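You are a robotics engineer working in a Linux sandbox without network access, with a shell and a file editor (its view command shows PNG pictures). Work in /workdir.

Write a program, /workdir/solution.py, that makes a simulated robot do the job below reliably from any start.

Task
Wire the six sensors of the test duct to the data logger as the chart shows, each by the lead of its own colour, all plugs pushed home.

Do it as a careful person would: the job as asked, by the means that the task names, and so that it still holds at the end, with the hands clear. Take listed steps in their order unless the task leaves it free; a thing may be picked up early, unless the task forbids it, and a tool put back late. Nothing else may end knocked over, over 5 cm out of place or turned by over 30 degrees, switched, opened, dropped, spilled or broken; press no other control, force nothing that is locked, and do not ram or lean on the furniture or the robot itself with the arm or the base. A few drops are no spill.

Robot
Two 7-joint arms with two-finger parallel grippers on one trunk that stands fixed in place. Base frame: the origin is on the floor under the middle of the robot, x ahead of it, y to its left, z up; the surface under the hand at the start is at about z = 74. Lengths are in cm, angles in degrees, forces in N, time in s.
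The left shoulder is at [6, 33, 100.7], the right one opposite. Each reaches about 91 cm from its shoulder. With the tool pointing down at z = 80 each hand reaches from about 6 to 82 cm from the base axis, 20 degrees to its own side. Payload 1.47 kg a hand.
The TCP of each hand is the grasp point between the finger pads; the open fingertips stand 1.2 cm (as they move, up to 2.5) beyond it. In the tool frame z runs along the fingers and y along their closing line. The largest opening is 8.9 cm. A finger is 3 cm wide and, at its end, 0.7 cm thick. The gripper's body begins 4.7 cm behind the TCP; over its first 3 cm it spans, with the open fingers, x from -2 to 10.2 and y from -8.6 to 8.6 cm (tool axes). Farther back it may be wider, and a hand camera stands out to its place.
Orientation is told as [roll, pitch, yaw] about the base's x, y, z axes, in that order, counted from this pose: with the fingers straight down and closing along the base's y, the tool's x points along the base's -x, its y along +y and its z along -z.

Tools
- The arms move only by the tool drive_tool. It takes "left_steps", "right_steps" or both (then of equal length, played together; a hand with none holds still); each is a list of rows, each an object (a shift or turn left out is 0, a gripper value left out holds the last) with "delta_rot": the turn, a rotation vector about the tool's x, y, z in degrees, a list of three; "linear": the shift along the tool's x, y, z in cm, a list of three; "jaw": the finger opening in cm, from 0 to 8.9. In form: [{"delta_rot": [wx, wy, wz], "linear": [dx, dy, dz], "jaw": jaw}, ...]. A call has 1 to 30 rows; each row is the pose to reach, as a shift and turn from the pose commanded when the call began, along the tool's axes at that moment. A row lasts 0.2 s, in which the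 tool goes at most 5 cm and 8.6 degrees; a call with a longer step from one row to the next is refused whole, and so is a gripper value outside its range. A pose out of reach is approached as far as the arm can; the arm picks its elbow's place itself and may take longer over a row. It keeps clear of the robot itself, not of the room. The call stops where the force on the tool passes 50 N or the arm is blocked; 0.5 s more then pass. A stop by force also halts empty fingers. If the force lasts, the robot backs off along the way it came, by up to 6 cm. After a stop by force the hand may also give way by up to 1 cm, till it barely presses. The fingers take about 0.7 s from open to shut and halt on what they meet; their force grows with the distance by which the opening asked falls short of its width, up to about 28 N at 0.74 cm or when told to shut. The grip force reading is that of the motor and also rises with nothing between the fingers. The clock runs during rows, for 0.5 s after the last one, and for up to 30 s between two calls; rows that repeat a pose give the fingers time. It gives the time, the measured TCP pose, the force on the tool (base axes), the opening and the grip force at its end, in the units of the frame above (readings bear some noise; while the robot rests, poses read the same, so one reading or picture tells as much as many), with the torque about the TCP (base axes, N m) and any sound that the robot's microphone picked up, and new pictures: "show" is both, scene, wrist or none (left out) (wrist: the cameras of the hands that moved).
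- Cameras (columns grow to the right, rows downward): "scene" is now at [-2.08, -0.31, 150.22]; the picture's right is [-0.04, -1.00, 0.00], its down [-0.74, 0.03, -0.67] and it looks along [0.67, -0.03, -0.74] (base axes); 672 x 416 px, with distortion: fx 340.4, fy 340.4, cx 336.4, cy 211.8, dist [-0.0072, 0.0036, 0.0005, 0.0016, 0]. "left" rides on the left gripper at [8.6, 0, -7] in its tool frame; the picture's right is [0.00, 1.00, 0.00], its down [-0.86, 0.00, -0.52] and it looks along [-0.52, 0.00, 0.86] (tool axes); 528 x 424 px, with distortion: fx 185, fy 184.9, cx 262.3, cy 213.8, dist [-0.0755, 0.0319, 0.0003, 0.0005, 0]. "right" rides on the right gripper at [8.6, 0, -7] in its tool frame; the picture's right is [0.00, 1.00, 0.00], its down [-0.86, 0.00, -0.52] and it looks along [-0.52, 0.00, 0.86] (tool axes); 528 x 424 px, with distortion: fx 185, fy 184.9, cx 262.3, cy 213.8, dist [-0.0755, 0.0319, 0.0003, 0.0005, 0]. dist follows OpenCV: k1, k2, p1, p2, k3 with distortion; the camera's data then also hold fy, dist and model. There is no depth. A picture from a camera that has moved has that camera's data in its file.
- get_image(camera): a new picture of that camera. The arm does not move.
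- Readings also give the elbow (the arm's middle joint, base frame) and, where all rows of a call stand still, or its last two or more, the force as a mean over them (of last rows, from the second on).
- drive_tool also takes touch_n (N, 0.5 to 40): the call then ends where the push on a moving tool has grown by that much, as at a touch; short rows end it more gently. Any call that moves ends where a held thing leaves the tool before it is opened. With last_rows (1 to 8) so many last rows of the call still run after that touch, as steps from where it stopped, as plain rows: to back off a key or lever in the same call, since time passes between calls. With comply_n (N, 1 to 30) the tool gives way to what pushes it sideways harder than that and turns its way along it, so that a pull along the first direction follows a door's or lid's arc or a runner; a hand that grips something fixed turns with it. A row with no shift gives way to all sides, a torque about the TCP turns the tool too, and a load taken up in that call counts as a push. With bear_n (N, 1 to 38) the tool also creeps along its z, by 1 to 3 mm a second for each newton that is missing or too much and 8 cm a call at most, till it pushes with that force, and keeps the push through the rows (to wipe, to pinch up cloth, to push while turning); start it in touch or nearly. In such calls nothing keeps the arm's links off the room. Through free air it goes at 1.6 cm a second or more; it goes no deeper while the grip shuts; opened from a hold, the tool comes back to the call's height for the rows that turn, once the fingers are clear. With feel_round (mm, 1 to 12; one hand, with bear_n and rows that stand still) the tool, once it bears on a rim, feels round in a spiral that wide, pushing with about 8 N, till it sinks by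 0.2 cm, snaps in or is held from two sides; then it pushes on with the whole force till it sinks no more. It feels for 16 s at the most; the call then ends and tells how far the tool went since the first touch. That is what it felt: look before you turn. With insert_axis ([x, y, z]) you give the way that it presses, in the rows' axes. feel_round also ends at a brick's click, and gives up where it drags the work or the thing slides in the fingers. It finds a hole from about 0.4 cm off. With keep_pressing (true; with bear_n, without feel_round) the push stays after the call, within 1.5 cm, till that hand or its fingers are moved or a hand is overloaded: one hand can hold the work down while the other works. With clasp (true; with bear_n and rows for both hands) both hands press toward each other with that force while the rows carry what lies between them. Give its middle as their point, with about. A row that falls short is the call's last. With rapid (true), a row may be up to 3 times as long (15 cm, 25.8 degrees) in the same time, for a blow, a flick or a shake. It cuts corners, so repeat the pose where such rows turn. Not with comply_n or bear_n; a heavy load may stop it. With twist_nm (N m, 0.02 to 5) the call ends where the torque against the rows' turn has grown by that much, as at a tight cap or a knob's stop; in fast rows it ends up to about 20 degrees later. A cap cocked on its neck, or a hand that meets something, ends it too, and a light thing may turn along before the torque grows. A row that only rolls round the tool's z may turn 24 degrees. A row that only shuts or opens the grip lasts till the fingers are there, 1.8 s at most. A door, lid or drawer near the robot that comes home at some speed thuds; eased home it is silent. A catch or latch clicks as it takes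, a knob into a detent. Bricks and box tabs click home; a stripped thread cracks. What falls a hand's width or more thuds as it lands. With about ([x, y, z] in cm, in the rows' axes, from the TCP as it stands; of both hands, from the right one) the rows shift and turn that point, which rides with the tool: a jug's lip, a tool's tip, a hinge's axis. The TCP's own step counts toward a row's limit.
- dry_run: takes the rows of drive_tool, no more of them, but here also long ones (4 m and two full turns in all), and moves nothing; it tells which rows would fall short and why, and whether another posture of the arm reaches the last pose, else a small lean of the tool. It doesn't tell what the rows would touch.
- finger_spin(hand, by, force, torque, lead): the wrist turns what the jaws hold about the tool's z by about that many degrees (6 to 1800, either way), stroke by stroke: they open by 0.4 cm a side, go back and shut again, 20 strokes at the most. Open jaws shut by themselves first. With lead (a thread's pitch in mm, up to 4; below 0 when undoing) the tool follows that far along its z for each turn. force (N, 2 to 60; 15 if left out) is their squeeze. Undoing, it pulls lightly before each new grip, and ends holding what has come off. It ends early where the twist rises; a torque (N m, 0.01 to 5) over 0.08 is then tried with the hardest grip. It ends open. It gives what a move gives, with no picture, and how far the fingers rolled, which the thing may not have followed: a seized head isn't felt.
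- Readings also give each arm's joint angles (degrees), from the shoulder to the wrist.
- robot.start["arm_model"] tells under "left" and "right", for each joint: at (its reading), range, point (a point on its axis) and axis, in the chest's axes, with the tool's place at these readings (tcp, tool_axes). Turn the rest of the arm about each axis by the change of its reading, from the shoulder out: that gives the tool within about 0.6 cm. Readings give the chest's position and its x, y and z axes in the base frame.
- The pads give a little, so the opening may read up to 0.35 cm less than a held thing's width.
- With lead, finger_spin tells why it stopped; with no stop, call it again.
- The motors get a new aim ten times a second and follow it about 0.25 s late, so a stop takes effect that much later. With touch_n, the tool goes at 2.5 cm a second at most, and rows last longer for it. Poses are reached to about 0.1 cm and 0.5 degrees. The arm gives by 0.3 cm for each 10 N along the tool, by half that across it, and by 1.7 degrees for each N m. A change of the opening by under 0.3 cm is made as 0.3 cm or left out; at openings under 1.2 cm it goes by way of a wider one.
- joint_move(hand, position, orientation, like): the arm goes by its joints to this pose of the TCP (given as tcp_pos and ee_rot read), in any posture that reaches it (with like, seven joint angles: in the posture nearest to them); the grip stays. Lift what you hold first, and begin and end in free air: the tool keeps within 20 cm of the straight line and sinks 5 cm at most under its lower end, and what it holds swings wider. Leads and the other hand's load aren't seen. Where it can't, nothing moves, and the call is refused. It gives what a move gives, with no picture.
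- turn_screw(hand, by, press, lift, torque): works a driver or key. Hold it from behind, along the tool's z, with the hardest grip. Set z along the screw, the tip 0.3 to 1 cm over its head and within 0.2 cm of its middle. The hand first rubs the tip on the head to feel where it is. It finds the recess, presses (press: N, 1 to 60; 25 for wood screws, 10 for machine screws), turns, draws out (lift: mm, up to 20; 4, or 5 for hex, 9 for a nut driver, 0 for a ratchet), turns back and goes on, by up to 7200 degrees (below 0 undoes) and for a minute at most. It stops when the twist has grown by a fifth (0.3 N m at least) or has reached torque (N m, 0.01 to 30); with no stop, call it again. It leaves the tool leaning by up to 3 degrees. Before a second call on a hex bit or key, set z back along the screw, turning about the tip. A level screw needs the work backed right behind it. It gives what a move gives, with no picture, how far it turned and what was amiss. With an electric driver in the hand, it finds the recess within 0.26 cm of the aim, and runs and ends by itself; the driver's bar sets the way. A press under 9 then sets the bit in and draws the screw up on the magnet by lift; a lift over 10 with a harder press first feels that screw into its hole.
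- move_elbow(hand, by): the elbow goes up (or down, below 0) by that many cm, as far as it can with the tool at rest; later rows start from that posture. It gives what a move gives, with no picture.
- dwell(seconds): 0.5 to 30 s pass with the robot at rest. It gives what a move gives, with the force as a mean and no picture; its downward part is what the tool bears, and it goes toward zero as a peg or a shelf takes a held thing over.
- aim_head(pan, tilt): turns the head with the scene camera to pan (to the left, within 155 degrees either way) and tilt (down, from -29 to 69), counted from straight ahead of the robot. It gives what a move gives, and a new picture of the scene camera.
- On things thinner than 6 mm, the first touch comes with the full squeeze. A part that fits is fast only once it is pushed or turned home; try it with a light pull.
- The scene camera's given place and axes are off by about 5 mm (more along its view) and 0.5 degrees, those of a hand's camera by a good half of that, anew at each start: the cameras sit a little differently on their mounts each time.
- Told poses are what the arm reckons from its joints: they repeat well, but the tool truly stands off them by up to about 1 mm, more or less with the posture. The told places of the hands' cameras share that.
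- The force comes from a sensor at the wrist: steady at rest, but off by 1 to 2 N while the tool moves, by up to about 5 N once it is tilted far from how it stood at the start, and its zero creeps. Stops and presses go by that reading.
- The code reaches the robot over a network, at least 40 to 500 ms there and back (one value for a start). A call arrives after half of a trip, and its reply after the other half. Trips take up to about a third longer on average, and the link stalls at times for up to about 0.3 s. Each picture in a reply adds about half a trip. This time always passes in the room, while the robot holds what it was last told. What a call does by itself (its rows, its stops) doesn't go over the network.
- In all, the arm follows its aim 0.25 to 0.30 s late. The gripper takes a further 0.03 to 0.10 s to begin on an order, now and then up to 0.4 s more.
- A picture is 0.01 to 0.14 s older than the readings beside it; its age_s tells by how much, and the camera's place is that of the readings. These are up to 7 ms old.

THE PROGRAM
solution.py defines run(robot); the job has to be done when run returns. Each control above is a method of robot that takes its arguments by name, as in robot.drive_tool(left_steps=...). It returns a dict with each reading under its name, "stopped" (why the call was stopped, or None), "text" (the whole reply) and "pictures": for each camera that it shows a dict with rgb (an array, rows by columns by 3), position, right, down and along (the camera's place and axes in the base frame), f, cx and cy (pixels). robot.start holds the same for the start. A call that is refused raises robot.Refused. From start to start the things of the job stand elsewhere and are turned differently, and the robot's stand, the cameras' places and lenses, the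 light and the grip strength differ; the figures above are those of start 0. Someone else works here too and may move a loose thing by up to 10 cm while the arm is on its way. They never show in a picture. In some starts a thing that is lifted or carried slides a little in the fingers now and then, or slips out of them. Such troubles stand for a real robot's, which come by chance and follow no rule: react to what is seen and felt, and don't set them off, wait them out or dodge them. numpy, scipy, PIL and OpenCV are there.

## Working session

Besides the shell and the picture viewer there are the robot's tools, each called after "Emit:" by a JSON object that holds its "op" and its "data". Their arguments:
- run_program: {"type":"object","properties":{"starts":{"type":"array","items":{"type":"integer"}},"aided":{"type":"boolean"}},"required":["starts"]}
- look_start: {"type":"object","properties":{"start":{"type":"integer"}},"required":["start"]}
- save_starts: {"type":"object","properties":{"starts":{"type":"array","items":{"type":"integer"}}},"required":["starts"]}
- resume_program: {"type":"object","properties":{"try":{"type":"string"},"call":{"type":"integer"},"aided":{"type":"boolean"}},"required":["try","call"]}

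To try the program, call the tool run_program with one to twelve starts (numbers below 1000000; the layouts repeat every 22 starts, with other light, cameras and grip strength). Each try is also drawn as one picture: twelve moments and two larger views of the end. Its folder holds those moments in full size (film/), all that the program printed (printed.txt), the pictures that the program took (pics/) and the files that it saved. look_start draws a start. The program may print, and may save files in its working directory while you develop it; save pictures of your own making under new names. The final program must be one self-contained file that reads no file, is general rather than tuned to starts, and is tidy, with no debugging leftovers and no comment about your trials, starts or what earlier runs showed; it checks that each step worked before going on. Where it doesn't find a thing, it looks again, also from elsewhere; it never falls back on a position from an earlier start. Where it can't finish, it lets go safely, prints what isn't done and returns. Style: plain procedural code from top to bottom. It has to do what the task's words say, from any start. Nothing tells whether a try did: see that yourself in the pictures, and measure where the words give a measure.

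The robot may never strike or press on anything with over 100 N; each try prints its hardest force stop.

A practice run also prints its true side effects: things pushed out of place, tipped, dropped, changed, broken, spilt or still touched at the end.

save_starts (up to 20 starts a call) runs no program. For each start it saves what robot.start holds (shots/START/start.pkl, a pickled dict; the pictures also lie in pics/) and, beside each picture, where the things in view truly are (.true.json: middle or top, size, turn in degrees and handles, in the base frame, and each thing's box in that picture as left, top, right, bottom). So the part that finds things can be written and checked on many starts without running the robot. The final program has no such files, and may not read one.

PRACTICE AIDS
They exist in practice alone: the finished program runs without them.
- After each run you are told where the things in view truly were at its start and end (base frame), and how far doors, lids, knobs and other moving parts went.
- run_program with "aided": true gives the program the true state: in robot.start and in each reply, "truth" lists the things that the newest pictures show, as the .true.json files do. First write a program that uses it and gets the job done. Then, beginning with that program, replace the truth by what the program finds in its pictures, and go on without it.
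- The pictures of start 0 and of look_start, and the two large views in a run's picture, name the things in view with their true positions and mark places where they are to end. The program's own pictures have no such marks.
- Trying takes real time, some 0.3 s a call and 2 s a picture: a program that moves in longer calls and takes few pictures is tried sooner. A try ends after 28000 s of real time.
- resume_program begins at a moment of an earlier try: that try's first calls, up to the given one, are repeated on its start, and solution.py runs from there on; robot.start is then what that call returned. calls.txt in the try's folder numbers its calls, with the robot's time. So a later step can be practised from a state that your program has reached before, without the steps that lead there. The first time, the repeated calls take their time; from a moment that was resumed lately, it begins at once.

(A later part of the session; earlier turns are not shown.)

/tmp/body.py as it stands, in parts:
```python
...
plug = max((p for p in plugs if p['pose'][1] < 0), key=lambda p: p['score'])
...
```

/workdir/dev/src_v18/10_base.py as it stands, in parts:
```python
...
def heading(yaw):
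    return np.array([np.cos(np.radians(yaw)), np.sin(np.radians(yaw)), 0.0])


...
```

```bash
cd /workdir; ls; ls src dev; wc -l src/*; cat src/60_grasp.py
```

```text
dev
pics
runs
shots
solution.py
src
start0
dev:
60_grasp_v1.py
60_grasp_v2.py
arm.py
base0.py
base1.py
build.py
cals006.pkl
cam.py
held.py
held2.py
kept.py
lib.py
log.py
log.sh
log2.py
mkworld.py
mont.py
orange.py
probe.py
solution_before_tidy.py
solution_v18.py
src_v13
src_v14
src_v16
src_v17
src_v18
survey.py
t_cal.py
t_edge.py
t_gap.py
t_gap2.py
t_gap3.py
t_insp.py
t_scene.py
t_scores.py
t_scores2.py
v.py

src:
05_dev.py
10_base.py
20_motion.py
30_rig.py
40_chart.py
50_plugs.py
60_grasp.py
70_insert.py
80_check.py
90_run.py
   23 src/05_dev.py
  122 src/10_base.py
  156 src/20_motion.py
  197 src/30_rig.py
   91 src/40_chart.py
  150 src/50_plugs.py
  323 src/60_grasp.py
  131 src/70_insert.py
   62 src/80_check.py
  178 src/90_run.py
 1433 total


# ---------------------------------------------------------------- taking a plug from the bench

def hand_outline(jaw):
    """Points on the fingers, the gripper's body and the hand camera, in the tool's frame."""
    points = []
    for z in np.arange(2.5, -12.1, -0.68):
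        wide = np.interp(-z, [-2.5, 0, 4.3], [jaw / 2 + 0.7, jaw / 2 + 1.5, 6.4])
        thick = np.interp(-z, [1, 4.3], [1.5, 2.2])
        points += [[x, y, z] for x in np.array([-1, 0, 1]) * np.interp(-z, [1, 4.3], [1.5, 0.7]) for y in (-wide, wide)]
        points += [[x, y, z] for x in (-thick, thick) for y in np.linspace(-1, 1, 7) * min(wide, 4)]
    points += [[x, y, z] for x in (5, 7.5, 10.2) for y in (-2.4, -1, 0, 1, 2.4) for z in (-4.7, -7, -10)]
    return np.array(points + [[-5.7, y, z] for y in (-2.5, 0, 2.5) for z in (-8.6, -11)])


def clearance(world, hand, poses, jaw=JAW):
    """The least gap between the hand in these poses and the logger, the sensors and what is plugged in."""
    boxes = [[[0, -3.2, -1], [14, 32.5, LOGGER_TOP]], [[0, -41.2, -1], [14, -3.2, SENSOR_TOP]]]
    for end in world['ends']:
        if end['done']:
            middle = np.array([-2.1, SOCKET_LEFT[end['socket']], SOCKET_HEIGHT])
            boxes.append([middle - [2.1, 0.75, 0.75], middle + [2.1, 0.75, 0.75]])
    boxes, outline = np.array(boxes), hand_outline(jaw)
    points = base_to_rig(world['rig'][hand], np.concatenate([pose[:3] + outline @ tool_axes(pose).T for pose in poses]))
    gaps = np.maximum(boxes[:, 0] - points[:, None], points[:, None] - boxes[:, 1])
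    return np.linalg.norm(np.maximum(gaps, 0), axis=-1).min()


def own_hand(socket):
    return 'left' if socket < CHANNELS else 'right'


def hand_yaw(hand, yaw):
    """The same heading, counted the way round that this hand's wrist can turn."""
    return wrap(yaw - 140 * SIDE[hand]) + 140 * SIDE[hand]


def bench_pose(rig, place, angles, jaw):
    """The pose with the fingertips on the bench and their middle line through a plug's axis at place."""
    axes = tool_axes(np.r_[0, 0, 0, angles])
    tips = np.array([[x, side * (jaw / 2 + 0.7), 2.5] for x in (-1.5, 1.5) for side in (1, -1)])
    height = -(tips @ axes[2]).min()
    return np.r_[place[:2] - axes[:2, 2] * (PLUG_RADIUS - height) / axes[2, 2], rig[2] + height, angles]


def grasp_pose(world, hand, spot, pitch=-5, tilt=0):
    """The most upright pose round a plug or cord at spot (x, y, yaw) that keeps the hand off the rig, or None."""
    place = spot[:2] - 0.15 * heading(spot[2])[:2]
    for lean, slant in [(lean, pitch) for lean in (0, 5, -5, 10, -10, 14, -14)] + [(0, -11), (8, -11), (-8, -11)]:
        pose = bench_pose(world['rig'][hand], place, [hand_yaw(hand, spot[2]), lean, slant + tilt], JAW)
        if clearance(world, hand, [backed(pose, back) for back in (0, 1.5, 3, 5.5)]) > 0.45:
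            return pose
    return None


def hover_pose(world, hand, spot):
    return np.r_[spot[:2], world['rig'][hand][2] + TRAVEL_HEIGHT, hand_yaw(hand, spot[2]), 0, -5]


def depth_and_left(rig, spot):
    return base_to_rig(rig, np.r_[spot[:2], rig[2]])[:2]


def on_open_bench(world, hand, spot):
    """Whether a plug at this spot would lie on the bench, with room to spare for the hand."""
    depth, left = depth_and_left(world['rig'][hand], spot)
    nearer = spot + 0.8 * heading(world['rig'][hand][3])
    return BENCH_EDGE + 4 < depth < -5 and -62 < left < 52 and grasp_pose(world, hand, nearer) is not None


def feel_down(robot, world, hand, pose, height, touch=3):
    """Lower the open fingers to this height over a pose, or till they touch. Tells the height reached."""
    if not move(robot, world, {hand: [backed(pose, 1.9)]}, exact=True):
        drive(robot, world, {hand: [backed(pose, height)]}, step=0.28, touch_n=touch)
    return measured(world, hand)[0][2] - pose[2]


def holding(world, hand):
    return 1.1 < world['reply'][hand + '_gripper_width'] < 1.7


def rake(robot, world, hand, plug, view):
    """With shut, slanting fingers, draw the cord of a plug that lies too near the rig out on to the open bench."""
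    rig = world['rig'][hand]
    if depth_and_left(rig, plug['pose'])[0] < -9:
        return False
    inward, choices = heading(rig[3]), []
    for k, spot in enumerate(trace_cord(view, plug)):
        across = heading(spot[2] + 90) * np.sign(heading(spot[2] + 90) @ inward + 1e-6)
        depth, left = depth_and_left(rig, spot + (2.4 - across @ inward) * across)
        start = bench_pose(rig, rig_to_base(rig, [min(depth, -1.15), left, 0]),
                           [rig[3] + 90 * SIDE[hand], -39 * SIDE[hand], 0], 0)
        if depth < 1.0 and clearance(world, hand, [backed(start, up) for up in (0, 2, 4, 7)], 0) > 0.1:
            choices.append((max(depth, -0.4) + 0.02 * k, spot, across, start))
    if not choices:
        return False
    _, spot, across, start = min(choices, key=lambda choice: choice[0])
    way = -(across + inward) / np.linalg.norm(across + inward)
    needed = next((k for k in np.arange(2, 9, 0.5) if on_open_bench(world, hand, plug['pose'] + k * way)), 9)
    length = needed + 0.2 * np.linalg.norm(spot[:2] - plug['pose'][:2]) + 0.3
    print('  rake', spot.round(1), needed, (length * way).round(1))  # DEV
    rise(robot, world, hand)
    if not move(robot, world, {hand: [backed(start, 16), backed(start, 3)]}, jaw=0):
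        low = backed(start, feel_down(robot, world, hand, start, -0.4) + 0.05)
        drive(robot, world, {hand: [low, shifted(low, length * way)]}, step=0.5, rest=1, touch_n=DRAG_LIMIT)
        move(robot, world, {hand: [shifted(world['pose'][hand], UP - 1.2 * way)]})
    return True


def towing_shift(world, hand, plug, view, pose, way):
    """The shift, within a right angle of this way, that takes a plug to the clearest spot by a clear path; or None."""
    others, spot = clutter(view, plug['colour']), plug['pose']
    shifts = np.array([reach * heading(way + turn) for reach in (3, 4.5, 6, 8, 10) for turn in range(-90, 91, 15)])
    costs = read_view(view, others, spot + shifts, patch((-2.4, 2.6), (0.1, 2.7))).mean(1)
    for part in (0.35, 0.7):
        costs += 0.2 * read_view(view, others, spot + part * shifts, patch((-5, 2), (0.1, 0.7))).mean(1)
    costs += 0.03 * np.array([max(0, BENCH_EDGE + 8 - depth_and_left(world['rig'][hand], spot + shift)[0])
                              for shift in shifts])
    for shift in shifts[np.argsort(costs + 0.003 * np.linalg.norm(shifts, axis=1))]:
        if on_open_bench(world, hand, spot + shift) and clearance(
                world, hand, [backed(shifted(pose, part * shift), 1) for part in (0.3, 0.6, 1)]) > 0.3:
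            return shift
    return None


def pinch_and_draw(robot, world, hand, plug, view, spots, way):
    """Pinch a lead at the clearest of these spots and draw its plug about this way. Tells whether it did."""
    others, choices = clutter(view, plug['colour']), []
    for k, spot in enumerate(spots):
        pose = grasp_pose(world, hand, spot, 0)
        beside = read_view(view, others, spot, patch((-1.9, 1.9), (0.1, 1.9))).mean()
        if (pose is not None and abs(pose[4]) <= 10 and beside < 0.25
                and depth_and_left(world['rig'][hand], spot)[0] > BENCH_EDGE + 1.5):
            choices.append((beside + 0.006 * k + 0.002 * abs(pose[4]), pose))
    if not choices:
        return False
    _, pose = min(choices, key=lambda choice: choice[0])
    shift = towing_shift(world, hand, plug, view, pose, way)
    print('  tug' if len(spots) == 1 else '  tow', pose.round(1), shift)  # DEV
    rise(robot, world, hand)
    if shift is None or move(robot, world, {hand: [backed(pose, 13), backed(pose, 4)]}, jaw=JAW):
        return False
    height = feel_down(robot, world, hand, pose, -0.3, 6)
    width = set_jaw(robot, world, hand, 0) if height < 0.7 else 0
    print('  pinched', round(height, 2), width)  # DEV
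    if width > 0.15:
        goal = shifted(pose, shift)
        drive(robot, world, {hand: [backed(pose, 1.2), backed(goal, 1.2), backed(goal, 0.6)]},
              step=0.5, rest=1, touch_n=DRAG_LIMIT)
    set_jaw(robot, world, hand, JAW)
    return width > 0.15


def tow(robot, world, hand, plug, view):
    """Draw a plug backward or aside by its cord."""
    return pinch_and_draw(robot, world, hand, plug, view, trace_cord(view, plug), plug['pose'][2] + 180)


def tug(robot, world, hand, plug, view):
    """Draw a plug forward or aside by its metal nose."""
    nose = plug['pose'] + 2.9 * heading(plug['pose'][2])
    return pinch_and_draw(robot, world, hand, plug, view, [nose], plug['pose'][2])


def nudge(robot, world, hand, plug, view):
    """Straddle a crowded plug, above the cords, and shove it aside to where the bench is clearer."""
    def busy(along, across):
        spots = patch(along, across, 0.15)
        values = read_view(view, view['busy'], plug['pose'], spots)[0]
        return np.array([values[spots[:, 1] > 0].mean(), values[spots[:, 1] < 0].mean()])

    pose = grasp_pose(world, hand, plug['pose'])
    shoves = np.array([2.3 * heading(plug['pose'][2] + turn) for turn in (90, -90)])
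    costs = busy((-2, 2), (0.95, 1.9)) + busy((-2.5, 2.5), (1.9, 3.9))
    costs += [3 * (not on_open_bench(world, hand, plug['pose'] + shove)) for shove in shoves]
    shove = shoves[costs.argmin()]
    if pose is None or abs(pose[4]) > 5 or costs.min() >= 3:
        return False
    for along in sorted((0, -1.6, 1.6, -2.8, 2.8),
                        key=lambda along: busy((along - 1.6, along + 1.6), (1.0, 1.8)).sum() + 0.12 * abs(along))[:2]:
        start = shifted(pose, along * heading(plug['pose'][2]))
        if clearance(world, hand, [backed(start, 0.7), backed(shifted(start, shove), 0.7)]) < 0.3:
            continue
        rise(robot, world, hand)
        move(robot, world, {hand: [backed(start, 13), backed(start, 4)]}, jaw=JAW)
        height = feel_down(robot, world, hand, start, 0.7, 6)
        print('  nudge', costs.round(2), along, round(height, 2))  # DEV
        if height < 1.0:
            low = backed(start, height + 0.05)
            drive(robot, world, {hand: [low, shifted(low, shove)]}, step=0.4, rest=1, touch_n=DRAG_LIMIT)
            return True
    return False


def look_from_above(robot, world, hand, plug):
    """Find the plug again near where it was seen, from over it or else from nearer the robot. Gives it and the view."""
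    rise(robot, world, hand)
    for aside in (0, 7):
        pose = shifted(hover_pose(world, hand, plug['pose']), -aside * heading(world['rig'][hand][3]))
        move(robot, world, {hand: [pose]}, jaw=JAW, rest=1, show='wrist')
        found, view = locate(robot, world, hand, plug, 12)
        if found:
            return found, view
    world['phantoms'].append(plug)
    return None, view


def measure_tilt(robot, world, hand, plug):
    """How far the plug lies nose down, as when its cord arches up: its heading then seems to differ from two sides."""
    normals = []
    for aside in (10, -10):
        pose = shifted(hover_pose(world, hand, plug['pose']), aside * heading(plug['pose'][2] + 90))
        move(robot, world, {hand: [pose]}, rest=1, show='wrist')
        found, view = locate(robot, world, hand, plug, 3)
        if found is None or abs(wrap(found['pose'][2] - plug['pose'][2])) > 60:
            return 0
        sight = view['eye'] - np.r_[found['pose'][:2], world['rig'][hand][2] + PLUG_RADIUS]
        normals.append(np.cross(sight, heading(found['pose'][2])))
    axis = np.cross(*normals)
    tilt = np.degrees(np.arctan(-axis[2] / (axis @ heading(plug['pose'][2]))))
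    print('  tilt', round(tilt, 1))  # DEV
    return np.clip(tilt, -15, 45) if abs(tilt) > 7 else 0


def plug_axis(rig, view, plug, tilt):
    """The middle and the direction of a plug with this tilt, which raises it and makes it seem further ahead."""
    ahead, sine = heading(plug['pose'][2]), np.sin(np.radians(tilt))
    middle = np.r_[plug['pose'][:2], rig[2] + PLUG_RADIUS] - 2.2 * max(0, sine) * ahead
    sight = view['eye'] - middle
    return middle + max(0, PIN_TIP * sine - 0.6) * sight / sight[2], np.cos(np.radians(tilt)) * ahead - sine * UP


def close_on_plug(robot, world, hand, plug, view, pitch, tilt, bold):
    """Feel down round the plug and grip it. With another lead in the way only if bold, and then above its cord.

    Gives the grip, with the pin's tip in the tool's frame, or None.
    """
    middle, axis = plug_axis(world['rig'][hand], view, plug, tilt)
    under = middle + (middle[2] - world['rig'][hand][2] - PLUG_RADIUS) * axis[2] * axis
    pose = grasp_pose(world, hand, np.r_[under[:2], plug['pose'][2]], pitch, tilt)
    crowded = read_view(view, view['busy'], plug['pose'], patch((-1.8, 1.5), (1.0, 1.7), 0.14)).mean() > 0.03
    print('  grasp', None if pose is None else pose.round(2), 'beside', round(float(read_view(view, view['busy'], plug['pose'], patch((-1.8, 1.5), (1.0, 1.7), 0.14)).mean()), 3))  # DEV
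    bold = bold and pose is not None and abs(pose[4]) <= 5
    if pose is None or (crowded and not bold):
        return None
    touched = feel_down(robot, world, hand, pose, -0.3, 6 if bold else 3)
    print('  touched', round(touched, 2), 'crowded', crowded)  # DEV
    if touched > (0.6 if bold else 0.25):
        return None
    crowded |= touched > 0.25
    drive(robot, world, {hand: [backed(pose, max(0.42 if crowded else 0.08, touched + 0.1))]})
    width = set_jaw(robot, world, hand, 0)
    print('  width', width, force(world, hand))  # DEV
    if not 1.25 < width < (1.52 if crowded else 1.62):
        set_jaw(robot, world, hand, JAW)
        return None
    place, axes = measured(world, hand)
    tip = axes.T @ (middle + PIN_TIP * axis - place)
    return {'tip': tip * [1, 0, 1], 'pitch': pose[5] - tilt, 'from': place, 'crowded': crowded}


def pick_up(robot, world, hand, plug, style, wary):
    """Look at the plug from above, if wary also from the sides, and from close by, and grip it.

    One that lies too near the rig or another lead is first moved clear, by another means each time.
    """
    means = [tow, tug, nudge, rake]
    for attempt in range(6):
        plug, wide_view = look_from_above(robot, world, hand, plug)
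        if plug is None:
            return None
        pose = grasp_pose(world, hand, plug['pose'], style['pitch'])
        if pose is not None:
            tilt = measure_tilt(robot, world, hand, plug) if wary else 0
            if move(robot, world, {hand: [backed(pose, 13), backed(pose, 5.5)]}, rest=1, show='wrist'):
                return None
            found, view = locate(robot, world, hand, plug, 1.5)
            if found is None or abs(wrap(found['pose'][2] - plug['pose'][2])) > 15:
                continue
            grip = close_on_plug(robot, world, hand, found, view, style['pitch'], tilt, attempt >= 2)
            if grip:
                return {**style, **grip}
        for _ in range(len(means)):
            means.append(means.pop(0))
            if means[-1](robot, world, hand, plug, wide_view):
                break
        else:
            if pose is None or attempt >= 2:
                return None
    return None


def sweep(robot, world, hand, start, path):
    """Lower the shut fingers at start and lead them along the path just over the bench, unless they are held."""
    if move(robot, world, {hand: [backed(start, 14), backed(start, 3)]}, jaw=0):
        return
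    height = feel_down(robot, world, hand, start, -0.4) + 0.12
    for pose in path:
        goal = backed(pose, height)
        while drive(robot, world, {hand: [at_height(world['pose'][hand], goal[2]), goal]}, step=1.0, touch_n=6):
            goal[2] += 0.05
            if np.linalg.norm(force(world, hand)[:2]) > 4 or goal[2] > pose[2] + height + 0.22:
                return


def haul(robot, world, socket, crossing):
    """Bring up the free end of a lead that hangs from this socket over the bench's edge, crossing it there.

    The shut fingers sweep along the edge and then inward, and the cord runs round them as round a post.
    """
    side = -SIDE[own_hand(socket)]
    corner, goal = (SOCKET_LEFT[socket] + side * (LEAD_LENGTH - spare) for spare in (26, 14))
    stations = [(BENCH_EDGE + 1.7, crossing - 6 * side), (BENCH_EDGE + 1.7, corner), (BENCH_EDGE + 17, goal)]
    for hand in HANDS[::side]:
        rig = world['rig'][hand]
        start, *path = (bench_pose(rig, rig_to_base(rig, [depth, left, 0]), [rig[3] + 90 * SIDE[hand], 0, 0], 0)
                        for depth, left in stations)
        if in_reach(robot, world, hand, [backed(start, 14), start] + path):
            print('  haul', hand, round(crossing, 1))  # DEV
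            sweep(robot, world, hand, start, path)
            park(robot, world, [hand])
            return
```

```bash
cd /workdir; cat src/70_insert.py; cat dev/build.py
```

```text
# ---------------------------------------------------------------- plugging in

def socket_pose(rig, socket, grip, depth, offset=(0.0, 0.0)):
    """The pose that has the held pin's tip this deep in a socket, offset to the left and upward."""
    pose = np.r_[0, 0, 0, rig[3], grip['lean'], grip['pitch']]
    tip = rig_to_base(rig, [depth, SOCKET_LEFT[socket] + offset[0], SOCKET_HEIGHT + 0.08 + offset[1]])
    return shifted(pose, tip - tool_axes(pose) @ grip['tip'])


def tip_place(world, hand, grip):
    place, axes = measured(world, hand)
    return base_to_rig(world['rig'][hand], place + axes @ grip['tip'])


def socket_style(robot, world, hand, socket):
    """How this hand has to slant to push into a socket with reach to spare, or None if it can't."""
    if (hand, socket) not in world['styles']:
        rig = world['rig'][hand]
        away = np.sign(socket_points(rig)[socket][1] - 33 * SIDE[hand])
        world['styles'][hand, socket] = None
        for lean, pitch in ((0, -5), (12, -5), (22, -5), (26, -10)):
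            style = {'lean': lean * away, 'pitch': pitch, 'tip': np.array([-2.85, 0, 2.0])}
            far, near, beyond = (socket_pose(rig, socket, style, depth) for depth in (-4, -1, 4.5))
            if in_reach(robot, world, hand, [shifted(far, 6 * UP), near, beyond]):
                world['styles'][hand, socket] = style
                break
    return world['styles'][hand, socket]


def snapped(world):
    return 'snap' in world['reply']['text']


def find_hole(robot, world, hand, socket, grip):
    """Touch the panel with the pin and press lightly here and there till it sinks in."""
    rig = world['rig'][hand]
    offset = np.array([world['aside'][hand], 0.0])
    touched = drive(robot, world, {hand: [socket_pose(rig, socket, grip, 1.6, offset)]}, step=0.2, touch_n=3)
    face = tip_place(world, hand, grip)[0]
    print('  face', round(face, 2), force(world, hand), bool(touched))  # DEV
    if snapped(world):
        return True
    if not touched or not holding(world, hand) or face < -1.0:
        return False
    path = []
    for spot in offset + 0.36 * np.array([(0, 0), (0, 1), (0, -1), (1, 0), (-1, 0), (0, 2), (0, -2), (1, 1), (-1, 1),
                                          (1, -1), (-1, -1), (0, 3), (0, -3)]):
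        path += [socket_pose(rig, socket, grip, face - 0.4, spot)] * bool(path) * 2
        drive(robot, world, {hand: path + [socket_pose(rig, socket, grip, face + 0.75, spot)]}, step=0.25, rest=1)
        sunk = tip_place(world, hand, grip)[0] - face
        print('  probe', spot.round(2), round(sunk, 2), force(world, hand))  # DEV
        if not holding(world, hand):
            return False
        if snapped(world) or sunk > 0.1:
            return True
        face = min(face, face + sunk)
        path = [socket_pose(rig, socket, grip, face - 0.4, spot)] * 2
    return False


def push_home(robot, world, hand):
    """Push on along the socket till the plug snaps in. Each time that it doesn't, the next push may be firmer."""
    inward = heading(world['rig'][hand][3])
    for advance in [0.5] + [0.25] * 8:
        if snapped(world) or -force(world, hand) @ inward > world['push'] or not holding(world, hand):
            break
        if drive(robot, world, {hand: [shifted(world['pose'][hand], advance * inward)]}, step=0.2, rest=1):
            break
        print('  push', base_to_rig(world['rig'][hand], measured(world, hand)[0]).round(2), force(world, hand), snapped(world))  # DEV
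    if not snapped(world):
        world['push'] = min(world['push'] + 3, PUSH_LIMIT)
    return snapped(world)


def let_go(robot, world, hand):
    """Take the push off, open the fingers and draw them clear."""
    place = measured(world, hand)[0]
    drive(robot, world, {hand: [np.r_[place, world['pose'][hand][3:]]]}, step=0.5)
    set_jaw(robot, world, hand, JAW)
    rise(robot, world, hand)


def resting_pose(world, hand, socket, grip):
    """Where to lay down a plug from this socket: on clear bench and outward, as a cord kinks when pushed back."""
    rig, view, side = world['rig'][hand], world['overview'], SIDE[own_hand(socket)]
    farthest = side * max(side * SOCKET_LEFT[socket] + 15, side * depth_and_left(rig, grip['from'])[1])
    yaw = rig[3] + (75 * side if hand == own_hand(socket) else 0)
    spots = np.array([np.r_[rig_to_base(rig, [depth, farthest - side * less, 0])[:2], yaw]
                      for depth in range(-11, -24, -2) for less in (0, 3, 6, 9)])
    costs = read_view(view, view['busy'], spots, patch((-3, 2.6), (0.1, 2.7))).mean(1) + 0.0005 * np.arange(len(spots))
    print('  rest', spots[costs.argmin()].round(1), costs.min().round(3))  # DEV
    return bench_pose(rig, spots[costs.argmin()], [yaw, 0, grip['pitch']], JAW)


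def withdraw(robot, world, hand, socket, grip):
    """Draw a plug that didn't go home back from the panel and lay it down where it can be taken anew."""
    rig, depth = world['rig'][hand], tip_place(world, hand, grip)[0]
    if depth > -2:
        move(robot, world, {hand: [shifted(world['pose'][hand], -(depth + 4) * heading(rig[3]))]}, step=0.5)
    pose = resting_pose(world, hand, socket, grip)
    if holding(world, hand):
        high = [world['pose'][hand], shifted(pose, -4 * heading(pose[3]))]
        move(robot, world, {hand: [at_height(spot, rig[2] + CARRY_HEIGHT) for spot in high] + [backed(pose, 2)]},
             step=1, touch_n=DRAG_LIMIT)
    if holding(world, hand):
        drive(robot, world, {hand: [at_height(world['pose'][hand], pose[2])]}, step=0.3, touch_n=3)
    set_jaw(robot, world, hand, JAW)


def plug_in(robot, world, hand, socket, grip):
    """Carry the held plug to its socket and push it home; if that fails, lay it down again."""
    rig, start = world['rig'][hand], world['pose'][hand]
    height = rig[2] + CARRY_HEIGHT
    from_edge = max(0, -21 - base_to_rig(rig, start[:3])[0]) * heading(rig[3])
    lift = [backed(start, 2)] + [shifted(backed(start, up), from_edge) for up in (4, height - start[2])]
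    before = socket_pose(rig, socket, grip, -1.3, (world['aside'][hand], 0))
    above = at_height(socket_pose(rig, socket, grip, -3.0), height)
    stopped = move(robot, world, {hand: lift + [above, shifted(before, UP - 0.5 * heading(rig[3])), before]},
                   step=3, exact=True, rest=1, show='wrist', **({'touch_n': 6} if grip['crowded'] else {}))
    look(robot, world, hand)  # DEV
    if (not stopped and holding(world, hand) and find_hole(robot, world, hand, socket, grip)
            and push_home(robot, world, hand)):
        found = tip_place(world, hand, grip) - [0, SOCKET_LEFT[socket], SOCKET_HEIGHT]
        print('  seated', hand, socket, found.round(2))  # DEV
        world['aside'][hand] += 0.6 * (found[1] - world['aside'][hand])
        let_go(robot, world, hand)
        return True
    withdraw(robot, world, hand, socket, grip)
    return False
import sys, glob, re
final='final' in sys.argv
main=[a for a in sys.argv[1:] if a.endswith('.py')]
parts=sorted(glob.glob('/workdir/src/[1-8]*.py'))+(main or ['/workdir/src/90_run.py'])
text=''.join(open(p).read() for p in parts)
if final: text=''.join(l for l in text.splitlines(True) if not l.rstrip().endswith('# DEV'))
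else: text+='\n\n'+open('/workdir/src/05_dev.py').read()
open('/workdir/solution.py','w').write(text)
```

```bash
cd /workdir; cat src/10_base.py src/20_motion.py; cat src/90_run.py; cat /tmp/body.py; cat dev/mkworld.py; cat src/05_dev.py
```

```text
"""Wire six duct sensors to a data logger, each by the lead of its colour, as the chart shows."""
import cv2
import numpy as np
from scipy.optimize import least_squares, linear_sum_assignment
from scipy.spatial.transform import Rotation

HANDS = ('left', 'right')
SIDE = {'left': 1, 'right': -1}
UP = np.array([0.0, 0.0, 1.0])
TOOL_DOWN = np.diag([-1.0, 1.0, -1.0])

# The equipment, in cm. The rig's frame has its origin on the bench under the logger's last socket,
# its first axis into the front panels, its second to the left and its third up.
BENCH_Z = 74.0
BENCH_EDGE = -33.2
SOCKET_HEIGHT = 5.0
SOCKET_LEFT = np.r_[4.2 * np.arange(7, -1, -1), -8.9 - 6.0 * np.arange(6)]
CHANNELS = 8
LOGGER_TOP, SENSOR_TOP = 12.0, 10.0
HUES = {'red': (-40, 12), 'orange': (12, 38), 'yellow': (38, 90), 'green': (90, 178), 'blue': (178, 260)}
COLOURS = (*HUES, 'white')
PLUG_RADIUS = 0.74
PIN_TIP = 2.7           # from the middle of the plug's coloured body
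SEATED_DEPTH = 1.0      # of the pin's tip in its socket
LEAD_LENGTH = 75.0
PROUD = 0.28            # a plug that seems to stand out this much further may not have snapped in

TRAVEL_HEIGHT = 17.0    # of the TCP over the bench: the fingers clear all the equipment
CARRY_HEIGHT = 11.5     # a held plug clears those that are plugged in
JAW = 2.1               # the opening that goes round a plug
DRAG_LIMIT = 10         # N: more than this means that a cord has caught on something
FIRST_PUSH, PUSH_LIMIT = 30, 42     # N
ELBOW_OUT = [-99, 60, 107, 99, -58, 100, -98]       # a parked arm's joints: all the bench is in easy reach


# ---------------------------------------------------------------- geometry and cameras

def heading(yaw):
    return np.array([np.cos(np.radians(yaw)), np.sin(np.radians(yaw)), 0.0])


def turned(yaw):
    return Rotation.from_euler('z', yaw, degrees=True).as_matrix()


def wrap(angle):
    return (angle + 180.0) % 360.0 - 180.0


def tool_axes(pose):
    """A pose is [x, y, z, yaw, lean, pitch]: the tool is pitched, then leant about its heading."""
    return Rotation.from_euler('ZXY', pose[3:6], degrees=True).as_matrix() @ TOOL_DOWN


def rig_to_base(rig, points):
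    """A rig is [x, y, z, yaw] of its frame."""
    return np.asarray(points, float) @ turned(rig[3]).T + rig[:3]


def base_to_rig(rig, points):
    return (np.asarray(points, float) - rig[:3]) @ turned(rig[3])


def camera(picture, mount=np.zeros(6)):
    """The picture's camera, corrected for how it really sits on its mount."""
    axes = np.column_stack([picture['right'], picture['down'], picture['along']])
    return {'rgb': picture['rgb'], 'position': picture['position'] + axes @ mount[:3],
            'axes': axes @ Rotation.from_rotvec(mount[3:], degrees=True).as_matrix(),
            'f': (picture['f'], picture.get('fy', picture['f'])), 'centre': (picture['cx'], picture['cy']),
            'dist': picture.get('dist', np.zeros(5))}


def project(cam, points):
    """Pixel of each point; far outside the picture for a point that isn't in front of the camera."""
    q = (np.asarray(points, float) - cam['position']) @ cam['axes']
    depth = np.maximum(q[..., 2], 1e-3)
    x, y = np.clip(q[..., 0] / depth, -3, 3), np.clip(q[..., 1] / depth, -3, 3)
    k1, k2, p1, p2, k3 = cam['dist']
    r2 = x * x + y * y
    gain = 1 + r2 * (k1 + r2 * (k2 + r2 * k3))
    u = cam['f'][0] * (x * gain + 2 * p1 * x * y + p2 * (r2 + 2 * x * x)) + cam['centre'][0]
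    v = cam['f'][1] * (y * gain + p1 * (r2 + 2 * y * y) + 2 * p2 * x * y) + cam['centre'][1]
    return np.where(((q[..., 2] > 0.5) & (r2 < 6))[..., None], np.stack([u, v], -1), -1000.0)


def in_picture(cam, pixels, margin=2):
    rows, columns = cam['rgb'].shape[:2]
    u, v = pixels[..., 0], pixels[..., 1]
    return (u > margin) & (u < columns - 1 - margin) & (v > margin) & (v < rows - 1 - margin)


def sample(image, pixels):
    """The image's values at these pixels, interpolated."""
    table = pixels.reshape(-1, pixels.shape[-2], 2).astype(np.float32)
    values = cv2.remap(image.astype(np.float32), table, None, cv2.INTER_LINEAR, borderMode=cv2.BORDER_REPLICATE)
    return values.reshape(pixels.shape[:-1] + image.shape[2:])


def plane_points(corner, across, down, width, height, cell):
    columns, rows = np.meshgrid(np.arange(round(width / cell) + 1), np.arange(round(height / cell) + 1))
    return corner + cell * (columns[..., None] * np.asarray(across) + rows[..., None] * np.asarray(down))


def rectify(cam, points):
    """What the camera shows at a grid of points, and where it shows anything."""
    pixels = project(cam, points).astype(np.float32)
    image = cv2.remap(cam['rgb'].astype(np.float32), pixels[..., 0], pixels[..., 1], cv2.INTER_CUBIC,
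                      borderMode=cv2.BORDER_REPLICATE)
    return np.clip(image, 0, 255), in_picture(cam, pixels)


def chroma(rgb):
    return rgb.max(-1) - rgb.min(-1)


def ramp(value, low, high):
    return np.clip((value - low) / (high - low), 0, 1)


def hue_of(rgb):
    red, green, blue = np.moveaxis(rgb, -1, 0)
    return (np.degrees(np.arctan2(np.sqrt(3) * (green - blue), 2 * red - green - blue)) + 70) % 360 - 70


# ---------------------------------------------------------------- moving the arms

def measured(world, hand):
    """The tool's place and axes as last read."""
    reply = world['reply']
    axes = Rotation.from_euler('xyz', reply[hand + '_ee_rot'], degrees=True).as_matrix() @ TOOL_DOWN
    return np.array(reply[hand + '_tcp_pos'], float), axes


def adopt_measured(world, hand):
    """Take the measured pose as the commanded one, keeping count of whole turns."""
    place, axes = measured(world, hand)
    angles = Rotation.from_matrix(axes @ TOOL_DOWN).as_euler('ZXY', degrees=True)
    before = world['pose'][hand][3]
    angles[0] = before + wrap(angles[0] - before)
    world['pose'][hand] = np.r_[place, angles]


def force(world, hand):
    return np.array(world['reply'][hand + '_ft_force'], float)


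def pose_error(world, hand, pose):
    place, axes = measured(world, hand)
    turn = np.degrees(Rotation.from_matrix(axes.T @ tool_axes(pose)).magnitude())
    return np.linalg.norm(place - pose[:3]), turn


def subdivide(start, waypoints, step, turn):
    poses = []
    for goal in waypoints:
        angle = np.linalg.norm(goal[3:] - start[3:])
        count = max(1, int(np.ceil(max(np.linalg.norm(goal[:3] - start[:3]) / step, angle / turn) - 1e-6)))
        poses += [start + (goal - start) * k / count for k in range(1, count + 1)]
        start = goal
    return poses


def as_rows(start, poses, jaw=None):
    axes = tool_axes(start)
    rows = []
    for pose in poses:
        row = {'linear': (axes.T @ (pose[:3] - start[:3])).tolist(),
               'delta_rot': Rotation.from_matrix(axes.T @ tool_axes(pose)).as_rotvec(degrees=True).tolist()}
        if jaw is not None:
            row['jaw'] = float(jaw)
        rows.append(row)
    return rows


def drive(robot, world, paths, step=4.5, turn=7.8, jaw=None, rest=0, show=None, **options):
    """Lead each hand through its waypoints; rest adds rows at the last one. Tells why it stopped, or None."""
    poses = {hand: subdivide(world['pose'][hand], [np.array(p, float) for p in path], step, turn)
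             for hand, path in paths.items()}
    count = max(len(p) for p in poses.values()) + rest
    poses = {hand: p + p[-1:] * (count - len(p)) for hand, p in poses.items()}
    first = 0
    while first < count:
        last = min(count, first + 30)
        while any(abs(q[3] - world['pose'][hand][3]) > 160 for hand, p in poses.items() for q in p[first:last]):
            last -= 1
        call = {hand + '_steps': as_rows(world['pose'][hand], p[first:last], jaw) for hand, p in poses.items()}
        if show and last == count:
            call['show'] = show
        world['reply'] = robot.drive_tool(**call, **options)
        for hand, p in poses.items():
            world['pose'][hand] = p[last - 1].copy()
            if world['reply']['stopped']:
                adopt_measured(world, hand)
        trace(world, poses, last)  # DEV
        if world['reply']['stopped']:
            return world['reply']['stopped']
        first = last
    return None


def move(robot, world, paths, exact=False, **options):
    """A drive through free air; exact adds a second one for what the first has missed."""
    stopped = drive(robot, world, paths, **options)
    for hand in paths:
        adopt_measured(world, hand)
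    for hand, path in paths.items():
        off, turn = pose_error(world, hand, np.array(path[-1], float))
        if not stopped and (off > 3 or turn > 8):
            stopped = 'the arm fell short'
        elif not stopped and exact and (off > 0.06 or turn > 0.5):
            stopped = move(robot, world, {hand: path[-1:]})
    return stopped


def in_reach(robot, world, hand, waypoints):
    start = world['pose'][hand]
    poses = subdivide(start, waypoints, 30, 60)
    return 'every row is in reach' in robot.dry_run(**{hand + '_steps': as_rows(start, poses)})['text']


def set_jaw(robot, world, hand, jaw):
    """Open or shut the fingers in place and tell the opening that results."""
    drive(robot, world, {hand: [world['pose'][hand]]}, jaw=jaw, rest=1)
    return world['reply'][hand + '_gripper_width']


def shifted(pose, shift):
    return np.r_[pose[:3] + shift, pose[3:]]


def backed(pose, distance):
    """The pose drawn back along the fingers."""
    return shifted(pose, -distance * tool_axes(pose)[:, 2])


def at_height(pose, z):
    return np.r_[pose[:2], z, pose[3:]]


def rig_pose(rig, depth, left, height, yaw=0.0, pitch=0.0):
    return np.r_[rig_to_base(rig, [depth, left, height]), rig[3] + yaw, 0.0, pitch]


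def rise(robot, world, hand):
    """Draw the hand back along its fingers to the travelling height."""
    pose = world['pose'][hand]
    climb = BENCH_Z + TRAVEL_HEIGHT - pose[2]
    if climb > 0.5:
        move(robot, world, {hand: [backed(pose, climb / -tool_axes(pose)[2, 2])]})


def park(robot, world, hands):
    """Up, then out to the side, where the arms hide nothing of the bench from the head."""
    poses = {hand: np.array([48, 60 * SIDE[hand], BENCH_Z + 28, 75 * SIDE[hand], 0, 0]) for hand in hands}
    for hand in hands:
        rise(robot, world, hand)
    move(robot, world, {hand: [poses[hand]] for hand in hands})
    for hand in hands:
        if np.abs(np.array(world['reply'][hand + '_joint angles']) - ELBOW_OUT).max() > 20:
            try:
                world['reply'] = robot.joint_move(hand=hand, position=poses[hand][:3].tolist(),
                                                  orientation=[0, 0, float(poses[hand][3])], like=ELBOW_OUT)
                world['pose'][hand] = poses[hand]
                adopt_measured(world, hand)
                print('  posture', hand, world['reply'][hand + '_joint angles'], world['reply']['stopped'])  # DEV
            except robot.Refused as refusal:
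                print(f'The {hand} arm keeps its posture: {refusal}')


def look(robot, world, name):
    """The newest picture of this camera; a new one if the last reply brought none."""
    picture = world['reply'].get('pictures', {}).get(name)
    if picture is None:
        picture = robot.get_image(camera=name)['pictures'][name]
    if name in HANDS:
        picture['tool'] = measured(world, name)
    keep(world, name, picture)  # DEV
    return picture


# ---------------------------------------------------------------- the job

def belief(world, plug):
    """A sighting's score, less for each time that a closer look found no such plug at that place."""
    return plug['score'] - 0.5 * sum(other['colour'] == plug['colour']
                                     and np.linalg.norm(other['pose'][:2] - plug['pose'][:2]) < 4
                                     for other in world['phantoms'])


def pair_up(world, plugs):
    """Give each open connection one of the plugs seen: of two loose ends, the left one goes to the logger."""
    rig, pairs = world['rig']['left'], []
    for colour in COLOURS:
        ends = [end for end in world['ends'] if end['colour'] == colour and not end['done']]
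        seen = sorted((plug for plug in plugs if plug['colour'] == colour and belief(world, plug) > 0.5),
                      key=lambda plug: -belief(world, plug))[:len(ends)]
        for plug in seen:
            plug['depth'], plug['left'] = depth_and_left(rig, plug['pose'])
        if len(seen) < len(ends) and seen and seen[0]['left'] < -5:
            ends = ends[1:]
        allowed = 9 + sum(phantom['colour'] == colour for phantom in world['phantoms'])
        seen.sort(key=lambda plug: -plug['left'])
        pairs += [(end, plug) for end, plug in zip(ends, seen) if end['tries'] < allowed]
    return pairs


def next_pair(world, pairs):
    """Work outward from the rig, and don't fill a socket over a plug that still lies under it.

    A lead near the bench's edge begins with the end that leaves less slack, lest a loop drag the other end off.
    """
    def slack(end, plug):
        return (plug['left'] - SOCKET_LEFT[end['socket']]) * SIDE[own_hand(end['socket'])]

    def cost(pair):
        end, plug = pair
        covered = [other['depth'] > -11 and abs(other['left'] - SOCKET_LEFT[end['socket']]) < 5
                   for _, other in pairs if other is not plug]
        second = plug['depth'] < -14 and any(other[0]['colour'] == end['colour'] and slack(*other) < slack(*pair)
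                                             for other in pairs)
        return -plug['depth'] + 12 * sum(covered) + 15 * second + 10 * end['tries'] + 30 * (belief(world, plug) < 0.9)
    return min(pairs, key=cost)


def open_colours(world):
    return sorted({end['colour'] for end in world['ends'] if not end['done']})


def head_view(robot, world):
    rig = world['rig']['left']
    cam = camera(look(robot, world, 'scene'))
    cam['position'] = cam['position'] - world['head_error']
    return bench_view(cam, rig, rig_to_base(rig, [-16, -5, 0]), (52, 140), 0.2)


def search_bench(robot, world):
    """The loose plugs of the leads not yet connected, as the hands' cameras see them on a sweep over the bench."""
    plugs = []
    for hand, stations in (('left', (40, 20, 0)), ('right', (-52, -34, -16))):
        rig = world['rig'][hand]
        for left in stations:
            pose = rig_pose(rig, -11, left, TRAVEL_HEIGHT + 4, 0, 5)
            move(robot, world, {hand: [pose]}, jaw=JAW, rest=1, show='wrist')
            cam = camera(look(robot, world, hand), world['mount'][hand])
            view = bench_view(cam, rig, rig_to_base(rig, [-16, left, 0]), (40, 32), 0.1, JAW)
            plugs += loose_in_view(world, view, open_colours(world), 0.95)
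        park(robot, world, [hand])
    return distinct(plugs, 4.0)


def hand_for(robot, world, end, plug):
    """The hand that reaches both the plug and its socket, or None."""
    for hand in sorted(HANDS, key=lambda hand: hand != own_hand(end['socket'])):
        above = hover_pose(world, hand, plug['pose'])
        style = socket_style(robot, world, hand, end['socket'])
        if style and in_reach(robot, world, hand, [above, backed(above, -14)]):
            return hand
    world['phantoms'].append(plug)
    return None


def connect(robot, world, end, plug):
    """Take this plug to its socket and note whether it has snapped in."""
    end['tries'] += 1
    hand = hand_for(robot, world, end, plug)
    if hand is None:
        return
    grip = pick_up(robot, world, hand, plug, socket_style(robot, world, hand, end['socket']), end['tries'] > 1)
    end['done'] = bool(grip) and plug_in(robot, world, hand, end['socket'], grip)
    park(robot, world, [hand])
    if grip and not end['done']:
        check_socket(robot, world, end)
        park(robot, world, [own_hand(end['socket'])])


def secure_plug_at_edge(robot, world, pairs):
    """Draw a plug that lies at the bench's edge inward, before it slides off. Tells whether there was one."""
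    for end, plug in pairs:
        if plug['depth'] < BENCH_EDGE + 2 and belief(world, plug) > 0.85 and end['rescues'] < 3:
            end['rescues'] += 1
            print('NEXT', round(world['reply']['time']), end['colour'], 'edge', plug['pose'].round(1), round(plug['score'], 2), len(pairs))  # DEV
            hand = hand_for(robot, world, end, plug)
            if hand:
                plug, view = look_from_above(robot, world, hand, plug)
                if plug and not tow(robot, world, hand, plug, view):
                    tug(robot, world, hand, plug, view)
                park(robot, world, [hand])
            return True
    return False


def recover_hanging_end(robot, world, view):
    """Haul in a lead that is plugged in at one end and runs over the bench's edge. Tells whether there was one."""
    rig, lefts = world['rig']['left'], np.arange(-60, 50, 0.5)
    spots = np.array([np.r_[rig_to_base(rig, [BENCH_EDGE, left, 0])[:2], rig[3]] for left in lefts])
    for end in world['ends']:
        other = next(other for other in world['ends'] if other['colour'] == end['colour'] and other is not end)
        if other['done'] and not end['done'] and end['rescues'] < 6:
            tint = cv2.dilate(view['maps'][end['colour']], np.ones((7, 7), np.uint8))
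            across = read_view(view, tint, spots, patch((-2.5, 1.5), (0, 0))).mean(1)
            print('NEXT', round(world['reply']['time']), end['colour'], 'hang', lefts[across.argmax()], round(across.max(), 2))  # DEV
            if across.max() > 0.15:
                end['rescues'] += 1
                haul(robot, world, other['socket'], lefts[across.argmax()])
                return True
    return False


def connect_loose_plugs(robot, world):
    """Plug in one loose end after another, looking anew each time, since the leads drag each other along."""
    while open_colours(world):
        view = world['overview'] = head_view(robot, world)
        pairs = (pair_up(world, loose_in_view(world, view, open_colours(world), 0.65))
                 or pair_up(world, search_bench(robot, world)))
        if pairs and not secure_plug_at_edge(robot, world, pairs):
            end, plug = next_pair(world, pairs)
            print('NEXT', round(world['reply']['time']), end['colour'], end['socket'], plug['pose'].round(1), round(plug['score'], 2), len(pairs))  # DEV
            connect(robot, world, end, plug)
        elif not pairs and not recover_hanging_end(robot, world, view):
            return


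def wire(robot, world):
    if not survey_rig(robot, world):
        print('Nothing is wired: the logger and the sensors were not found.')
        return
    world['ends'] = read_wiring(robot, world)
    park(robot, world, ['right'])
    if not world['ends']:
        print('Nothing is wired: the chart could not be read.')
        return
    for _ in range(3):
        connect_loose_plugs(robot, world)
        check_sockets(robot, world)
        if not open_colours(world):
            print('All six leads are plugged home at both ends.')
            return


def run(robot):
    world = {'reply': robot.start, 'pose': {hand: np.zeros(6) for hand in HANDS}, 'rig': {}, 'mount': {},
             'aside': {hand: 0.0 for hand in HANDS}, 'push': FIRST_PUSH, 'styles': {}, 'phantoms': [], 'ends': []}
    for hand in HANDS:
        adopt_measured(world, hand)
    try:
        wire(robot, world)
    except robot.Refused as refusal:
        print(f'The job is broken off, since the robot refused a move: {refusal}')
        for hand in HANDS:
            adopt_measured(world, hand)
            let_go(robot, world, hand)
    for end in world['ends']:
        if not end['done']:
            place = f"logger channel {end['socket'] + 1}" if end['socket'] < CHANNELS else 'its sensor'
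            print(f"Not done: the {end['colour']} lead is not plugged home at {place}.")
    summary(world)  # DEV
for end in world['ends']:
    end['done'] = end['socket'] in (0, 9, 3, 11, 6)
    end['tries'] = 1
view = world['overview'] = head_view(robot, world)
plugs = loose_in_view(world, view, ['orange'], 0.55)
plug = max((p for p in plugs if p['pose'][1] < 0), key=lambda p: p['score'])
end = world['ends'][-1]
print('NEXT', 0, end['colour'], end['socket'], plug['pose'].round(1), round(plug['score'], 2), 1)
connect(robot, world, end, plug)
summary(world)
# usage: mkworld.py RUN KEPT body.py  -> builds solution.py whose run() starts from that world
import sys; sys.path.insert(0,'/workdir/dev')
from kept import K
import numpy as np, subprocess
w=K(sys.argv[1],int(sys.argv[2]))['world']
def lit(v):
    if isinstance(v,np.ndarray): return 'np.array(%r)'%v.tolist()
    if isinstance(v,dict): return '{'+', '.join('%s: %s'%(lit(k),lit(x)) for k,x in v.items())+'}'
    if isinstance(v,list): return '['+', '.join(map(lit,v))+']'
    if isinstance(v,tuple): return '('+', '.join(map(lit,v))+',)'
    if isinstance(v,np.generic): return repr(v.item())
    return repr(v)
main=open('/workdir/src/90_run.py').read()
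main+='\n\ndef run(robot):\n    world = %s\n    world["reply"] = robot.start\n    world["styles"] = {}\n    for hand in HANDS:\n        adopt_measured(world, hand)\n'%lit(w)
main+=''.join('    '+l for l in open(sys.argv[3]))
open('/tmp/main.py','w').write(main)
subprocess.run(['python3','/workdir/dev/build.py','/tmp/main.py'])
np.set_printoptions(suppress=True)
import pickle as _pickle, os as _os
_KEPT = []
import builtins as _b
def print(*a):
    with open('log.txt', 'a') as f:
        _b.print(*a, file=f)
def summary(world):
    _b.print('DONE', sum(e['done'] for e in world['ends']), 'tries', sum(e['tries'] for e in world['ends']), 'gaps', [e.get('gap') if e.get('gap') is None else round(float(e['gap']), 2) for e in world['ends']])
def keep(world, name, picture):
    n = len(_KEPT); _KEPT.append(name)
    with open('kept_%03d.pkl' % n, 'wb') as f:
        _pickle.dump({'name': name, 'picture': picture, 'reply': {k: v for k, v in world['reply'].items() if k != 'pictures'},
                      'world': {k: v for k, v in world.items() if k not in ('reply', 'overview')}}, f)
    print('  [pic %d %s]' % (n, name))
def trace(world, poses, last):
    r = world['reply']
    for h, p in poses.items():
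        q = p[last - 1]
        d, a = pose_error(world, h, q)
        print('    %.1f %s' % (r['time'], h[0]), ' '.join('%.2f' % v for v in q[:3]), ' '.join('%.0f' % v for v in q[3:]), 'err', ' '.join('%.2f' % v for v in measured(world, h)[0] - q[:3]), '%.1f' % a,
              'F', r[h + '_ft_force'].tolist() if hasattr(r[h + '_ft_force'], 'tolist') else r[h + '_ft_force'], 'w', r[h + '_gripper_width'], 'j', [round(v) for v in r[h + '_joint angles']], (r['stopped'] or '')[:90],
              *[l for l in r['text'].split('\n') if not l.startswith(('left_', 'right_', 'time', 'chest', 'head', 'stopped', 'left joints', 'right joints'))])
```

```bash
cd /workdir; python3 - <<'E'
import re
p='src/60_grasp.py'; t=open(p).read()
t=t.replace("""    tilt = np.degrees(np.arctan(-axis[2] / (axis @ heading(plug['pose'][2]))))
""","""    tilt = np.degrees(np.arctan(-axis[2] / (axis @ heading(plug['pose'][2])))) + CORD_DROOP
""")
t=t.replace("return np.clip(tilt, -15, 45) if abs(tilt) > 7 else 0","return np.clip(tilt, -15, 45) if abs(tilt) > 6.5 else 0")
t=t.replace("- 2.2 * max(0, sine) * ahead","- 1.95 * max(0, sine) * ahead")
open(p,'w').write(t)
p='src/10_base.py'; t=open(p).read()
t=t.replace("""LEAD_LENGTH = 75.0
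""","""LEAD_LENGTH = 75.0
CORD_DROOP = 3.5        # degrees: the cord sinks behind a plug, which thus seems to lie nose up by this much
""")
open(p,'w').write(t)
E
python3 dev/mkworld.py 023_start129 12 /tmp/body.py; grep -n "CORD_DROOP" solution.py; ls runs | tail -12
```

```text
26:CORD_DROOP = 3.5        # degrees: the cord sinks behind a plug, which thus seems to lie nose up by this much
938:    tilt = np.degrees(np.arctan(-axis[2] / (axis @ heading(plug['pose'][2])))) + CORD_DROOP
022_start130
022_start131
023_start129
024_start129
025_start129
026_start129
027_start129
028_start129
029_start12
029_start19
029_start2
029_start6
```

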